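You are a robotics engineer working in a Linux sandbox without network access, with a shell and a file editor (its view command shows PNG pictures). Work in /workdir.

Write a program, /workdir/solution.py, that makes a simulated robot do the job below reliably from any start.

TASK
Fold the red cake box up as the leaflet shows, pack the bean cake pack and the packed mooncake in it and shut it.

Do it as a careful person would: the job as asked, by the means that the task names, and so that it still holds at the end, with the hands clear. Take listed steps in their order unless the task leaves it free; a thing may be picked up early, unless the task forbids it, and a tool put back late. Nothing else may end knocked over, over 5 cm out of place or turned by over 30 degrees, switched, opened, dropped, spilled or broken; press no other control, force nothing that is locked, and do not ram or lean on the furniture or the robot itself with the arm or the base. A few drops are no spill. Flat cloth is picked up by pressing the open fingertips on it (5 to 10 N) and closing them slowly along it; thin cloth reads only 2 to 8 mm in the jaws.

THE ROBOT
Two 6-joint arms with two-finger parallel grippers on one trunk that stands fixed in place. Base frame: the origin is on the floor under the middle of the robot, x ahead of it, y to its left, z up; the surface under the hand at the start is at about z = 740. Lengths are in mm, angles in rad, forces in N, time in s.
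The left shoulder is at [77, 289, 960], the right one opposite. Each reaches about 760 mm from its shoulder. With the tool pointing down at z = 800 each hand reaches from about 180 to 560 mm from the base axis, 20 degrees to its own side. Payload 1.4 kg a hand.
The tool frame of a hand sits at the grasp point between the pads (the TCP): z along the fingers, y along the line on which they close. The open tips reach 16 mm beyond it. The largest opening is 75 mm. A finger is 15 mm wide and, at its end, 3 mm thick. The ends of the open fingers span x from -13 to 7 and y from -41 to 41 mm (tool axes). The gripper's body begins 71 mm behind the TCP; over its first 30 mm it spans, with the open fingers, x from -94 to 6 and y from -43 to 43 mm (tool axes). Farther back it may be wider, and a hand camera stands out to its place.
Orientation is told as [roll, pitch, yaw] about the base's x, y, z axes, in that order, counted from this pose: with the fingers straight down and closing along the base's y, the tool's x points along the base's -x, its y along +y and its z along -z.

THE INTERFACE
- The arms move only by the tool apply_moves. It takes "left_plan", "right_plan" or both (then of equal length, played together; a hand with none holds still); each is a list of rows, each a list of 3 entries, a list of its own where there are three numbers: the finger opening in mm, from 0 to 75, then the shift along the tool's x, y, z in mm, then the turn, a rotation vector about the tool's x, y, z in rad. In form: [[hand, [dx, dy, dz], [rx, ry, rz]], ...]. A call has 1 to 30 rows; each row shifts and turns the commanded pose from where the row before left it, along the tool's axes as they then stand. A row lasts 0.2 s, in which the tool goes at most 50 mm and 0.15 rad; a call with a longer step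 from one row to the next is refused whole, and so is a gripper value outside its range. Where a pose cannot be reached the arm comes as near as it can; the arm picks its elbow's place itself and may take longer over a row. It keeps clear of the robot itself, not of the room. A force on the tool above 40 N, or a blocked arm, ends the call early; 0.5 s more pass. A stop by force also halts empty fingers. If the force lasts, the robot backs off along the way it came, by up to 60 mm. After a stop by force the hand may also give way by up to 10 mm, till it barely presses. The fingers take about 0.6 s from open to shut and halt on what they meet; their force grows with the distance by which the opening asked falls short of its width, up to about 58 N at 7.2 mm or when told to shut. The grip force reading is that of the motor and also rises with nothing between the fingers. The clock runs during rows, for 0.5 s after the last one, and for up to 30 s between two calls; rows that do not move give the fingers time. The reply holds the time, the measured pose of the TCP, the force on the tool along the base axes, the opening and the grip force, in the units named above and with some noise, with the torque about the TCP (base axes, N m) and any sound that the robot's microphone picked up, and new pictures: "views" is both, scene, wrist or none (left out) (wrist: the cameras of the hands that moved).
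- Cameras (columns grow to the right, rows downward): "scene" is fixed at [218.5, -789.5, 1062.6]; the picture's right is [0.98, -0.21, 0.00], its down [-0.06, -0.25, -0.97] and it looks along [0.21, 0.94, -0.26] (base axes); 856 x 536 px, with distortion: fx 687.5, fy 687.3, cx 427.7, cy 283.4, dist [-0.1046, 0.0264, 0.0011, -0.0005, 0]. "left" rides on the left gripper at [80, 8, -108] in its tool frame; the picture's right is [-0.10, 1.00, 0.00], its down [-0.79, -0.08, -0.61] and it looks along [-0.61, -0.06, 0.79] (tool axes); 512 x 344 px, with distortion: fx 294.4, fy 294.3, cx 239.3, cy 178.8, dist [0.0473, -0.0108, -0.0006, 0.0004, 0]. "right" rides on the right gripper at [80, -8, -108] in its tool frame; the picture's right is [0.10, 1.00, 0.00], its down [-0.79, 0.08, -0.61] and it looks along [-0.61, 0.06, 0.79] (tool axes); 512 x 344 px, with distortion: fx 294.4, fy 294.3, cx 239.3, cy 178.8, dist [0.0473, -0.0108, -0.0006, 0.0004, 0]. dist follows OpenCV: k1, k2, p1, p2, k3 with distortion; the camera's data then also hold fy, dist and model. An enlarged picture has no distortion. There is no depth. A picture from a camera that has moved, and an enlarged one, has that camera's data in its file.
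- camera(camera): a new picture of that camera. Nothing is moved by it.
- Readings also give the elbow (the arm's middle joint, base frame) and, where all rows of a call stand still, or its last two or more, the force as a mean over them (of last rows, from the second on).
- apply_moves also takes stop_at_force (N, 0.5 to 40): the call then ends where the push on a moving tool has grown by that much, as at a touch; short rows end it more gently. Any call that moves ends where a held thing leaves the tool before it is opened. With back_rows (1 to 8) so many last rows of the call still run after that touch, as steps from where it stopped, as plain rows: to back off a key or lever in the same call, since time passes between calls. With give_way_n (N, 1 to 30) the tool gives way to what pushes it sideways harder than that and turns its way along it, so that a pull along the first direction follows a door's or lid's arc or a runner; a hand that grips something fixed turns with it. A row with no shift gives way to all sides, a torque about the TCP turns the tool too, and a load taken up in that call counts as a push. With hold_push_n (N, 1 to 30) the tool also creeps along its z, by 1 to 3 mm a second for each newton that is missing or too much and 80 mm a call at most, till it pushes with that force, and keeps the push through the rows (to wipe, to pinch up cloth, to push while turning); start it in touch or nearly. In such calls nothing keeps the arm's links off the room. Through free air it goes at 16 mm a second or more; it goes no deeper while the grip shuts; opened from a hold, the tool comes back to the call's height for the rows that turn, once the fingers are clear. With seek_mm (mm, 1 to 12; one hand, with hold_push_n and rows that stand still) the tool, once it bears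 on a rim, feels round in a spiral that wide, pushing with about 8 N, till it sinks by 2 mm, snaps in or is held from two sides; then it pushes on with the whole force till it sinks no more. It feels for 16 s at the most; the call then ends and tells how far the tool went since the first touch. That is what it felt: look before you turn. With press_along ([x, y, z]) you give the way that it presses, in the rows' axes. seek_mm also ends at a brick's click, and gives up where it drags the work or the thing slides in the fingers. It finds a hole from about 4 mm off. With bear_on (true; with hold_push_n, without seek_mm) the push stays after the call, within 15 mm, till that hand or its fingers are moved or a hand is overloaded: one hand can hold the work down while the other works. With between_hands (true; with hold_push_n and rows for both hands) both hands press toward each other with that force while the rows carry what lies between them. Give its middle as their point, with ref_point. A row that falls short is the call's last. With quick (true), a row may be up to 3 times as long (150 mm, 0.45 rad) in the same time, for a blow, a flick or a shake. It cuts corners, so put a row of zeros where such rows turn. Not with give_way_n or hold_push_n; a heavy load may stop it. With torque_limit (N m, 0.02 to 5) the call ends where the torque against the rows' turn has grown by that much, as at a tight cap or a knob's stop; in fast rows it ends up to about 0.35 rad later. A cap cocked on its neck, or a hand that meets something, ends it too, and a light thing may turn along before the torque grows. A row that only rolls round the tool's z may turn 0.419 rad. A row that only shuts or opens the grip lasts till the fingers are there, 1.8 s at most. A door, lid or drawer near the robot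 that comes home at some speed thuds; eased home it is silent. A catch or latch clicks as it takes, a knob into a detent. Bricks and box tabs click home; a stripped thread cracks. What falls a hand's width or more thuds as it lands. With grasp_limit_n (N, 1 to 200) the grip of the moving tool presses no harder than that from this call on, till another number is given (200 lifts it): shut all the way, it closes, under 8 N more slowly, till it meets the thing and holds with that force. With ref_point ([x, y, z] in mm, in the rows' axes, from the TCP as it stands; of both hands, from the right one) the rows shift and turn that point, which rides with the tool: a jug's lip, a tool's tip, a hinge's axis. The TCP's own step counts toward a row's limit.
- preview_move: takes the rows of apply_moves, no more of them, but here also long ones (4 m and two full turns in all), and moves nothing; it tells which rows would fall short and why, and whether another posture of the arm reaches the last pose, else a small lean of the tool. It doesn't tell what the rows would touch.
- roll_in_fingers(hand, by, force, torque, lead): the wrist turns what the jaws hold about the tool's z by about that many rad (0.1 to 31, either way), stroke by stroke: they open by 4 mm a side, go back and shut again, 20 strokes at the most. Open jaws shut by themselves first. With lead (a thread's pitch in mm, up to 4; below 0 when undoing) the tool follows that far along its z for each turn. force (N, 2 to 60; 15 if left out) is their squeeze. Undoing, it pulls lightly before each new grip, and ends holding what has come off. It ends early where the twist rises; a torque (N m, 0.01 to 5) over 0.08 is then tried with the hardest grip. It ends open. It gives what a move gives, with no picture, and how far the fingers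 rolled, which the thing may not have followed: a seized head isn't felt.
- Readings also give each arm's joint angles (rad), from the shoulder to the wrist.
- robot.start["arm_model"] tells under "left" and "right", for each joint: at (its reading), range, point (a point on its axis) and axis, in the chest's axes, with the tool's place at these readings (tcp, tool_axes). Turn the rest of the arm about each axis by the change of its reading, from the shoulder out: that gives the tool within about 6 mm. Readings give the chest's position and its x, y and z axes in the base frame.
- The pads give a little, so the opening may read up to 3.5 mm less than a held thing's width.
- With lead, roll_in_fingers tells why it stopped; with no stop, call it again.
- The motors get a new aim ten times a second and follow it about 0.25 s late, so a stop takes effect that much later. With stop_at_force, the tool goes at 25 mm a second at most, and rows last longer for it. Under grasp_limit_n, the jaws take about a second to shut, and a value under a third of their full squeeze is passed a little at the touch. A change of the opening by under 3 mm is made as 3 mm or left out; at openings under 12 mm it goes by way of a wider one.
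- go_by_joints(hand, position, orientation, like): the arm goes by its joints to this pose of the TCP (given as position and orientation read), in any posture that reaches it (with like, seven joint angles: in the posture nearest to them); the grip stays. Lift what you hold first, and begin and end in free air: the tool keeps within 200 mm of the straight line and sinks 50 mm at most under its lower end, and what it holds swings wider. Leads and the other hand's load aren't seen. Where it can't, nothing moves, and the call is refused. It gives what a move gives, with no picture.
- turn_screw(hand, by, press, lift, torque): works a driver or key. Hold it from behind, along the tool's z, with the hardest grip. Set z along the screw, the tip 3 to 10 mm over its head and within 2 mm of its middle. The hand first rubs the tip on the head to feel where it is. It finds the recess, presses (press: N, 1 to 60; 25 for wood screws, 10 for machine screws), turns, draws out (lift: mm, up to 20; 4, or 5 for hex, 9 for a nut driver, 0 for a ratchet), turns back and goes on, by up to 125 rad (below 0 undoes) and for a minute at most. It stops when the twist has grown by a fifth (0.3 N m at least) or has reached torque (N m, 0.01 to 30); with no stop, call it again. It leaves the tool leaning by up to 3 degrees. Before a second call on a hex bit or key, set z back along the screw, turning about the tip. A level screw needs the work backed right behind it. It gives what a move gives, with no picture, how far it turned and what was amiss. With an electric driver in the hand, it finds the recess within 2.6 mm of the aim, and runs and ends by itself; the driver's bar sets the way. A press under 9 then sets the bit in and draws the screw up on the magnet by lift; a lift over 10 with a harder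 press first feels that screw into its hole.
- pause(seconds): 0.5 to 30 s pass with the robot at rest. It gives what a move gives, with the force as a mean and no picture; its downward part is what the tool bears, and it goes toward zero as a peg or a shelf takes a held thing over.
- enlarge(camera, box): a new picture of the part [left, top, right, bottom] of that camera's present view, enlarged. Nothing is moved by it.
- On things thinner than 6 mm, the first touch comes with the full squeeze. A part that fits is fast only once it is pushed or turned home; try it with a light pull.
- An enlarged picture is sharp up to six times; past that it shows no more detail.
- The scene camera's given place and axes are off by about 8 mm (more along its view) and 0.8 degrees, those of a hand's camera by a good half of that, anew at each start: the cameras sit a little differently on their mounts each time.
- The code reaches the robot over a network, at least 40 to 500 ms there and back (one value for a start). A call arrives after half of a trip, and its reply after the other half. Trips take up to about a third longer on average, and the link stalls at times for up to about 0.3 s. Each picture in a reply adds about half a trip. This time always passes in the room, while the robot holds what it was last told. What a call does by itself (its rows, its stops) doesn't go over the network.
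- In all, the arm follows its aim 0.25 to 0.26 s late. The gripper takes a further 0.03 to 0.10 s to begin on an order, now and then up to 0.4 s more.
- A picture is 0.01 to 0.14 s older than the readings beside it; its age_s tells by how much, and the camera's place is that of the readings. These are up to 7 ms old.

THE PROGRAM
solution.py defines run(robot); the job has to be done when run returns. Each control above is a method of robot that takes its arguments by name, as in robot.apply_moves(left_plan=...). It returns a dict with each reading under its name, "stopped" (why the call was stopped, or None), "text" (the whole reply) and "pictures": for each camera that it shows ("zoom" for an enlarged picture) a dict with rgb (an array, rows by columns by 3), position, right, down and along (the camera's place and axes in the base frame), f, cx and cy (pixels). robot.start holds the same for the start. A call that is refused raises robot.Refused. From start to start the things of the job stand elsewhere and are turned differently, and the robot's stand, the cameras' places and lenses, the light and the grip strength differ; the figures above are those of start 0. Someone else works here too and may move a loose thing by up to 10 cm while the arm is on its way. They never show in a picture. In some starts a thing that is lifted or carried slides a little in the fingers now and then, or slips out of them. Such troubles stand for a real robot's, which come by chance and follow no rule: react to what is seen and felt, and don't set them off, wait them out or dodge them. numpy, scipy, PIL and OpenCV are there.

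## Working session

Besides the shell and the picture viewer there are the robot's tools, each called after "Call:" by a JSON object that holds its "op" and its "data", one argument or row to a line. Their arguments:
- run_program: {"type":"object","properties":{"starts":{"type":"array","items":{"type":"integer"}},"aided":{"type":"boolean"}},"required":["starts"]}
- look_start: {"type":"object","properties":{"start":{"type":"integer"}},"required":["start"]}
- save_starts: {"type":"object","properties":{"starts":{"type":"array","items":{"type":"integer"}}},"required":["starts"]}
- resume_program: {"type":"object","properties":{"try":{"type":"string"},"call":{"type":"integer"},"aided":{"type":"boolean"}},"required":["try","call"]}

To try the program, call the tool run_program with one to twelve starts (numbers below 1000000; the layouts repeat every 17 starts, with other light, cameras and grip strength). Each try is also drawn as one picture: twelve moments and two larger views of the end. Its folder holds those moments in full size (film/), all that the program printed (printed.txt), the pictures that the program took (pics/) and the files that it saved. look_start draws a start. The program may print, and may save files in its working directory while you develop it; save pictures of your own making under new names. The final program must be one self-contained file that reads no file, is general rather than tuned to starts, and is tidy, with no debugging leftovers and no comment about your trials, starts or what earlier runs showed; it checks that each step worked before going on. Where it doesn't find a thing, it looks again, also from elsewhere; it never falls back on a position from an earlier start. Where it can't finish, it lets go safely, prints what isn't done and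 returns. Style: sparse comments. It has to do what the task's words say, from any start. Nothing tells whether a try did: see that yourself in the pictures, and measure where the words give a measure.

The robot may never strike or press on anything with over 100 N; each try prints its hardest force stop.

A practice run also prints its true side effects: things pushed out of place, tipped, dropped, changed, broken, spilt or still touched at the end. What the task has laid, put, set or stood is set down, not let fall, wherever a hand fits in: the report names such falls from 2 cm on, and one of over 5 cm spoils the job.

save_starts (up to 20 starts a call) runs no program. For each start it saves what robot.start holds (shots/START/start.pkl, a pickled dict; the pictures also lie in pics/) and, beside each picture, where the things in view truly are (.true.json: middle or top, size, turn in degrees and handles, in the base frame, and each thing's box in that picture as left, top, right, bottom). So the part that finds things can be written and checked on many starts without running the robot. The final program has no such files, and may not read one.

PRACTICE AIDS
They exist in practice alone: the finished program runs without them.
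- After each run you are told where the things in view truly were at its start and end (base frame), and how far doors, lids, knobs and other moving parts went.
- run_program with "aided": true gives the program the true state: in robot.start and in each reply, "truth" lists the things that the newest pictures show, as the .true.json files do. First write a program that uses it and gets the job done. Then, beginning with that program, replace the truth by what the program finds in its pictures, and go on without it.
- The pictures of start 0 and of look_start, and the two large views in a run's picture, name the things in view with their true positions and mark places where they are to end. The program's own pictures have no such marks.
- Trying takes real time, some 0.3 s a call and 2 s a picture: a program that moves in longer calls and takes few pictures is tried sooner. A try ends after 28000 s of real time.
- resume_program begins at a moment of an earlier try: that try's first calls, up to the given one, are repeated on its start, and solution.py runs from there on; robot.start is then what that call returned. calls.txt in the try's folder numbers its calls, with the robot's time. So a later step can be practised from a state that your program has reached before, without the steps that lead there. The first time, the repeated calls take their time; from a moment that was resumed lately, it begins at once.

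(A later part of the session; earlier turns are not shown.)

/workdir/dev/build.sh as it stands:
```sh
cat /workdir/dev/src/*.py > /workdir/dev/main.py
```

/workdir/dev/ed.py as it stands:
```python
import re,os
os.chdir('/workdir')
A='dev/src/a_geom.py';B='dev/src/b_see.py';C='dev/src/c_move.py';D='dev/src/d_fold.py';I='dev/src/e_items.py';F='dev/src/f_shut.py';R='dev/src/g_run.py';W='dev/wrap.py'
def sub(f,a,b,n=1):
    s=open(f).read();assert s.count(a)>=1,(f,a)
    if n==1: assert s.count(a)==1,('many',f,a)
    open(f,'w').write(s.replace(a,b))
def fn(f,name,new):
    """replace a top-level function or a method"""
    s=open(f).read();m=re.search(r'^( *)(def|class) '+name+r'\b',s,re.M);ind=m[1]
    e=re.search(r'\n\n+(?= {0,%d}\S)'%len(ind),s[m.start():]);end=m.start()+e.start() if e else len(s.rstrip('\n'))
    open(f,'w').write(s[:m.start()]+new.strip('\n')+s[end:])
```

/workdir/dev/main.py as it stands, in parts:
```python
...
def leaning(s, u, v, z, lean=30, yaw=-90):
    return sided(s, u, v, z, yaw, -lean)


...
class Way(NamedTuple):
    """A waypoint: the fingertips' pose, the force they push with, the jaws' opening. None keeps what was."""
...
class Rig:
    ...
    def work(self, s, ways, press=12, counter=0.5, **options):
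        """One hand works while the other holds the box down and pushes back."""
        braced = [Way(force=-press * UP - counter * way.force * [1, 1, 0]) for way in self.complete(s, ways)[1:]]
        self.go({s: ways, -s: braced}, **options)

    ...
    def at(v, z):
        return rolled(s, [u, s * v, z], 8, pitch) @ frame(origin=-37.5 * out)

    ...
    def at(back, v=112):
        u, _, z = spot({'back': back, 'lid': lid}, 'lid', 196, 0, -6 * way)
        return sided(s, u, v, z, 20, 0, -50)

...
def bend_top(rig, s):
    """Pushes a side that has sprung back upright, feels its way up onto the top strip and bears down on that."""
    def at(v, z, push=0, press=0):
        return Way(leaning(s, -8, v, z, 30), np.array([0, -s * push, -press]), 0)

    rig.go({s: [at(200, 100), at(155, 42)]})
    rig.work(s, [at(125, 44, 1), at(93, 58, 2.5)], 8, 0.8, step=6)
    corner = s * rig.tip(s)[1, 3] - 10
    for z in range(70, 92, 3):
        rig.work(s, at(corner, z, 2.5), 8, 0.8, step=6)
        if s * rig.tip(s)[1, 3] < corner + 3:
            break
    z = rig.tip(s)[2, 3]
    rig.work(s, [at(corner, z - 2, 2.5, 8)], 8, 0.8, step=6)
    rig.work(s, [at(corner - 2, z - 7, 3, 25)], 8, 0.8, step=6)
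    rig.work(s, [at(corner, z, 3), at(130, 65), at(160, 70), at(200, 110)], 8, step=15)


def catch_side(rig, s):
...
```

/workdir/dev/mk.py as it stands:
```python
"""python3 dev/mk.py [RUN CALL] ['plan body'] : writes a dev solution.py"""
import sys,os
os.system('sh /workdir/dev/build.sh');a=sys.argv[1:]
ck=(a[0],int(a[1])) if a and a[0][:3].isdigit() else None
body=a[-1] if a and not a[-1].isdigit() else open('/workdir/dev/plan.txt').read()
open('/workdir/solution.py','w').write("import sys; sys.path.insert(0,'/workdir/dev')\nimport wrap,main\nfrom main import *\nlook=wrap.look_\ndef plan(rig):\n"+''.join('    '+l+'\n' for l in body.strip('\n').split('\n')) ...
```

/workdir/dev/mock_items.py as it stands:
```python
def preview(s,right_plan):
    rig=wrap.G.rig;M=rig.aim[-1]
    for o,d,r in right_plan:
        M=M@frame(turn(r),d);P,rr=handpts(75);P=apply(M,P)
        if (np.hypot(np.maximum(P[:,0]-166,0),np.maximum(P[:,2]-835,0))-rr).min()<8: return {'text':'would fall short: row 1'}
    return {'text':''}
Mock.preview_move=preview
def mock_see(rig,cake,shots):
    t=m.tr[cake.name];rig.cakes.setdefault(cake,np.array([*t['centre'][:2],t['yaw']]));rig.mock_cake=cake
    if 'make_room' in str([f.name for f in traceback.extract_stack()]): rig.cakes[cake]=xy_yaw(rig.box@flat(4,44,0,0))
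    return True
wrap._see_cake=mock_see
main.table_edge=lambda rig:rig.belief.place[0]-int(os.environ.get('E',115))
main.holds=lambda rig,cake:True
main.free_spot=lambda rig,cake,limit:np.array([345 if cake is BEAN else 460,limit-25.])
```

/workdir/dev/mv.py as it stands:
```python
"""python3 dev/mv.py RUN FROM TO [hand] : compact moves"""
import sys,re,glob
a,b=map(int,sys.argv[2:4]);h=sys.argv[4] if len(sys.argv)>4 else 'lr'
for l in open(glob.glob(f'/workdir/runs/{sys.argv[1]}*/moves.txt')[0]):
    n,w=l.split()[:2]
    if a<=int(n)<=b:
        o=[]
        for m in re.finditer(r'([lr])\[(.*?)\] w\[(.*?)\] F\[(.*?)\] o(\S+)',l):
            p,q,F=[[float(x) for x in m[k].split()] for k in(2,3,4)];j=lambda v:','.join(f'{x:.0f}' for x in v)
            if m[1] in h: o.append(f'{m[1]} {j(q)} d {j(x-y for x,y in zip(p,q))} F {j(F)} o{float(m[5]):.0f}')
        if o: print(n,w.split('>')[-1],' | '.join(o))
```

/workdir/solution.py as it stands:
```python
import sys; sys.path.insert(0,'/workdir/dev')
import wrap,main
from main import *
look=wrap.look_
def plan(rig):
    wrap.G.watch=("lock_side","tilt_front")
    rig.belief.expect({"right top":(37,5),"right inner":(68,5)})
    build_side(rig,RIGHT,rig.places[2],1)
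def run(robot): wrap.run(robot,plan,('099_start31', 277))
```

```bash
cd /workdir; cat > /tmp/e.py <<'E'
exec(open('/workdir/dev/ed.py').read())
sub(D,'''    def at(v, z, push=0, press=0):
        return Way(leaning(s, -8, v, z, 30), np.array([0, -s * push, -press]), 0)
''','''    def at(v, z, push=0, press=0, lean=30):
        return Way(leaning(s, -8, v, z, lean), np.array([0, -s * push, -press]), 0)
''')
sub(D,'''    rig.work(s, [at(corner - 2, z - 7, 3, 25)], 8, 0.8, step=6)
''','''    rig.work(s, [at(corner - 1, z - 3, 2.5, 10, 0)], 8, 0.8, step=6)
    rig.work(s, [at(corner - 2, z - 6, 3, 20, 0)], 8, 0.8, step=6)
    rig.work(s, [at(corner - 2, z - 7, 3, 30, 0)], 8, 0.8, step=6)
''')
E
python3 /tmp/e.py; tail -5 solution.py; python3 dev/mk.py 099_start31 277 "wrap.G.watch=('lock_side',)
tilt_front(rig,87)
lock_side(rig,RIGHT)"; python3 dev/mv.py 105_start31 281 291 r
```

```text
def plan(rig):
    wrap.G.watch=("lock_side","tilt_front")
    rig.belief.expect({"right top":(37,5),"right inner":(68,5)})
    build_side(rig,RIGHT,rig.places[2],1)
def run(robot): wrap.run(robot,plan,('099_start31', 277))
282 bend_top r -8,-155,42 d -3,0,-2 F 4,1,-1 o0
283 bend_top r -8,-93,58 d 2,1,-1 F 1,5,0 o0
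284 bend_top r -8,-82,70 d -1,-10,-7 F 1,6,1 o0
285 bend_top r -8,-82,73 d 0,-10,-8 F -3,2,1 o0
286 bend_top r -8,-82,76 d 0,-7,-5 F -2,2,2 o0
287 bend_top r -8,-82,79 d -1,1,-3 F -1,2,0 o0
288 bend_top r -8,-82,74 d -3,5,0 F 2,3,-11 o0
289 bend_top r -8,-80,69 d -5,0,-2 F 1,4,-28 o0
290 bend_top r -8,-200,110 d -2,0,-5 F -2,-1,2 o0
291 catch_side r -22,-130,70 d 0,1,0 F -1,0,-1 o75
```

Call:
{"op": "resume_program", "data": {
  "try": "099_start31",
  "call": 277,
  "aided": true
}}

```text
start 31: the program ran to its end; ended at 643 s after 32 calls; force stops 0; side effects: gift front is still touched; picture: runs/106_start31/film.png
truly, at the start (base frame, mm): red cake box middle [288.0, 208.0, 741.0], turned -67.0 degrees; bean cake pack middle [301.0, -202.0, 750.0], turned 52.0 degrees; red cake box inside top [291.0, 210.0, 743.0], turned -67.0 degrees; packed mooncake middle [252.0, -75.0, 751.0], turned 11.0 degrees; yellow t-shirt middle [427.0, -456.0, 766.0], its own corners (two of the hem, then the upper outer ends) [[445.0, -464.0, 741.0], [411.0, -406.0, 741.0], [389.0, -369.0, 745.0], [493.0, -529.0, 741.0]], the middle of its top edge [426.0, -341.0, 741.0], 24% lying open; red cake box back wall middle [376.0, 245.0, 741.0], turned to -0.0 degrees (shut 90.0, open 0.0); red cake box lid middle [463.0, 281.0, 741.0], turned to -0.0 degrees (shut 90.0, open 0.0); red cake box left back ear middle [331.0, 348.0, 741.0], turned to 0.0 degrees (shut 90.0, open 0.0); red cake box right back ear middle [418.0, 141.0, 741.0], turned to 0.0 degrees (shut 90.0, open 0.0); red cake box left lid wing middle [424.0, 376.0, 741.0], turned to 0.0 degrees (shut 90.0, open 0.0); red cake box right lid wing middle [503.0, 187.0, 741.0], turned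 to 0.0 degrees (shut 90.0, open 0.0); red cake box left outer wall middle [241.0, 321.0, 741.0], turned to 0.0 degrees (shut 90.0, open 0.0); red cake box right outer wall middle [335.0, 95.0, 741.0], turned to 0.0 degrees (shut 90.0, open 0.0); red cake box tuck flap middle [546.0, 316.0, 741.0], turned to -0.0 degrees (shut 90.0, open 0.0); red cake box left wall top middle [226.0, 355.0, 741.0], turned to 0.0 degrees (shut 90.0, open 0.0); red cake box right wall top middle [349.0, 60.0, 741.0], turned to 0.0 degrees (shut 90.0, open 0.0)
truly, at the end (base frame, mm): red cake box middle [421.0, 110.0, 742.0], turned -91.0 degrees; bean cake pack middle [392.0, -254.0, 750.0], turned -1.0 degrees; red cake box inside top [425.0, 110.0, 744.0], turned -91.0 degrees; packed mooncake middle [499.0, -272.0, 751.0], turned -91.0 degrees; red cake box front wall middle [357.0, 111.0, 775.0], turned to 86.6 degrees (shut 90.0, open 0.0); red cake box left front ear middle [344.0, 219.0, 773.0], turned to -32.5 degrees (shut 90.0, open 0.0); red cake box left outer wall middle [423.0, 232.0, 742.0], turned to 0.6 degrees (shut 90.0, open 0.0); red cake box left wall top middle [424.0, 270.0, 743.0], turned to 0.6 degrees (shut 90.0, open 0.0); red cake box back wall middle [483.0, 109.0, 777.0], turned to 88.1 degrees (shut 90.0, open 0.0); red cake box right front ear middle [383.0, 25.0, 776.0], turned to 89.5 degrees (shut 90.0, open 0.0); red cake box right inner wall middle [419.0, 28.0, 776.0], turned to 86.3 degrees (shut 90.0, open 0.0); red cake box left back ear middle [494.0, 220.0, 775.0], turned to -18.7 degrees (shut 90.0, open 0.0); red cake box right wall top middle [419.0, 25.0, 810.0], turned to 93.1 degrees (shut 90.0, open 0.0); red cake box right outer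 wall middle [419.0, 21.0, 776.0], turned to 89.6 degrees (shut 90.0, open 0.0); red cake box left lid wing middle [481.0, 209.0, 872.0], turned to 22.6 degrees (shut 90.0, open 0.0); red cake box lid middle [489.0, 109.0, 870.0], turned to -2.7 degrees (shut 90.0, open 0.0)
truly, parts that move: red cake box back wall turns from 90 (shut) to 0 (open) degrees: -0 at the start, -0 to 88.4 on the way, 88.1 at the end; red cake box lid turns from 90 (shut) to 0 (open) degrees: -0 at the start, -2.7 to -0 on the way, -2.7 at the end; red cake box left back ear turns from 90 (shut) to 0 (open) degrees: 0 at the start, -18.7 to 0 on the way, -18.7 at the end; red cake box right back ear turns from 90 (shut) to 0 (open) degrees: 0 at the start, 0 to 90.6 on the way, 89.5 at the end; red cake box left lid wing turns from 90 (shut) to 0 (open) degrees: 0 at the start, 0 to 22.6 on the way, 22.6 at the end; red cake box right lid wing turns from 90 (shut) to 0 (open) degrees: 0 at the start, 0 to 1.4 on the way, 1.4 at the end; red cake box left outer wall turns from 90 (shut) to 0 (open) degrees: 0 at the start, 0 to 0.7 on the way, 0.6 at the end; red cake box right outer wall turns from 90 (shut) to 0 (open) degrees: 0 at the start, 0 to 90.4 on the way, 89.6 at the end
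calls 309 t 642.1 real 278
```

```bash
cd /workdir; sed 's/ red.*//; s/ l\(fe\|be\|win\):[^ ]*//g' runs/106_start31/log.txt | cut -c1-150; python3 dev/mv.py 106_start31 281 295 r
```

```text
281 tilt_front>look lr  213/275 [410 117   0] d[-11   8   1] front:87 back:87 tuck:4? rfe:90~2 rbe:90~2 rout:49? rtop:53~10? rinn:54~10(70) 1s
282    w lock_side>catch_side>bend_top rtop:36 front:86 rout:49 rinn:70 back:88
283    w lock_side>catch_side>bend_top rtop:36 front:86 rinn:70 back:88
284    w lock_side>catch_side>bend_top rtop:36 front:87 rinn:70 back:88
285    w lock_side>catch_side>bend_top rtop:36 front:87 rinn:70 back:88
286    w lock_side>catch_side>bend_top rtop:36 front:86 rinn:70 back:88
287    w lock_side>catch_side>bend_top rtop:37 rinn:70 front:86 back:88
288    w lock_side>catch_side>bend_top rtop:57 rinn:70 front:86 back:88
289    w lock_side>catch_side>bend_top rtop:66 rinn:70 front:86 back:88
290    w lock_side>catch_side>bend_top front:86 rinn:69 back:88
291    w lock_side>catch_side>bend_top front:86 rinn:69 back:88
292    w lock_side>catch_side>bend_top front:86 rtop:50 rinn:65 back:88 rout:52
293    w lock_side>catch_side rtop:50 front:86 rinn:65 rout:52 back:88
294    w lock_side>catch_side rtop:50 rinn:65 front:86 back:88 lid:-3
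295    w lock_side rinn:98 rtop:70 front:86 back:88
296    w lock_side rinn:109 rtop:70 front:86 back:88
297    w lock_side rinn:118 rtop:62 front:86 back:88
298    w lock_side>grip rinn:118 rtop:61 front:86 back:88
299    !! lock_side click, click None []
299    w lock_side rinn:99 front:86 rtop:81 back:88
300    w lock_side rinn:99 front:86 rtop:81 back:88
301    w lock_side>grip rinn:99 front:86 rtop:80 back:88
302    w lock_side rtop:80 front:86 rinn:99 lid:-3 back:88
303    w lock_side>grip rtop:80 front:86 rinn:99 lid:-3 back:88
304    w lock_side rtop:80 front:86 rinn:99 back:88 lid:-3
305    w lock_side rtop:94 front:86 rinn:86 back:88 lid:-3
306    w lock_side front:87 rtop:93 rinn:86 lid:-3 back:88
309 lock_side>look lr  261/329 [411 120   0] d[-10  10   1] front:86 back:88 lid:-3 tuck:4? rfe:90 rbe:90? rout:90 rtop:92 rinn:87 2s
282 bend_top r -8,-156,42 d -3,1,-1 F 3,1,-1 o0
283 bend_top r -8,-93,58 d 1,2,-1 F 2,5,-0 o0
284 bend_top r -8,-81,70 d -1,-10,-8 F 1,4,1 o0
285 bend_top r -8,-81,73 d -1,-9,-8 F 1,4,0 o0
286 bend_top r -8,-81,76 d 0,-8,-7 F -0,3,1 o0
287 bend_top r -8,-81,79 d -1,-1,-4 F -0,1,-0 o0
288 bend_top r -8,-81,73 d 0,1,0 F -1,2,-9 o0
289 bend_top r -8,-80,72 d 0,2,1 F -3,-1,-12 o0
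290 bend_top r -8,-79,69 d 0,1,1 F 2,7,-22 o0
291 bend_top r -8,-79,68 d -3,0,-4 F 0,4,-30 o0
292 bend_top r -8,-200,110 d -1,0,-3 F -1,-1,0 o0
293 catch_side r -22,-130,70 d -1,2,-1 F 0,1,-1 o75
294 catch_side r -22,-66,56 d 0,5,5 F 2,4,-1 o55
295 lock_side r -22,-77,32 d -5,-13,-9 F 3,3,-0 o46
```

```bash
cd /workdir; cat > /tmp/e.py <<'E'
exec(open('/workdir/dev/ed.py').read())
sub(D,'''    rig.work(s, [at(corner, z - 2, 2.5, 8)], 8, 0.8, step=6)
    rig.work(s, [at(corner - 1, z - 3, 2.5, 10, 0)], 8, 0.8, step=6)
    rig.work(s, [at(corner - 2, z - 6, 3, 20, 0)], 8, 0.8, step=6)
    rig.work(s, [at(corner - 2, z - 7, 3, 30, 0)], 8, 0.8, step=6)
''','''    rig.work(s, [at(corner, z - 2, 2.5, 8), at(corner - 1, z - 3, 2.5, 10, 0), at(corner - 2, z - 7, 3, 27, 0)], 8, 0.8, step=6)
''')
E
python3 /tmp/e.py
python3 dev/mk.py "wrap.G.watch=('nudge_back','roll_side','close_lid')
$(cat dev/plan.txt)"; cat solution.py; timeout 500 python3 dev/mock2.py 3 10 2>&1 | tail -8
```

```text
import sys; sys.path.insert(0,'/workdir/dev')
import wrap,main
from main import *
look=wrap.look_
def plan(rig):
    wrap.G.watch=('nudge_back','roll_side','close_lid')
    if not rig.places: prepare(rig);wrap.checkpoint(rig)
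    if not rig.locked=={1,-1} or rig.holder and not rig.belief['right wing']>50: fold_box(rig)
    if not all(c in rig.cakes and in_box(rig,c) is not None for c in (BEAN,MOONCAKE)): pack_cakes(rig)
    shut_box(rig)
def run(robot): wrap.run(robot,plan,None)
!! bend_wing:991 lift_edge:982 | fing-body 23
!! raise_front:1071 | body-body 26
!! raise_back:1098 | l lean 6
!! fold_ear:1163 | body-cam 28
!! fold_ear:1165 | body-cam 26
!! lock_side:1289 | body-j5 20, j5-j5 23
!! fold_tuck:1701 | l lean 9
!! fold_tuck:1704 | l lean 8
```

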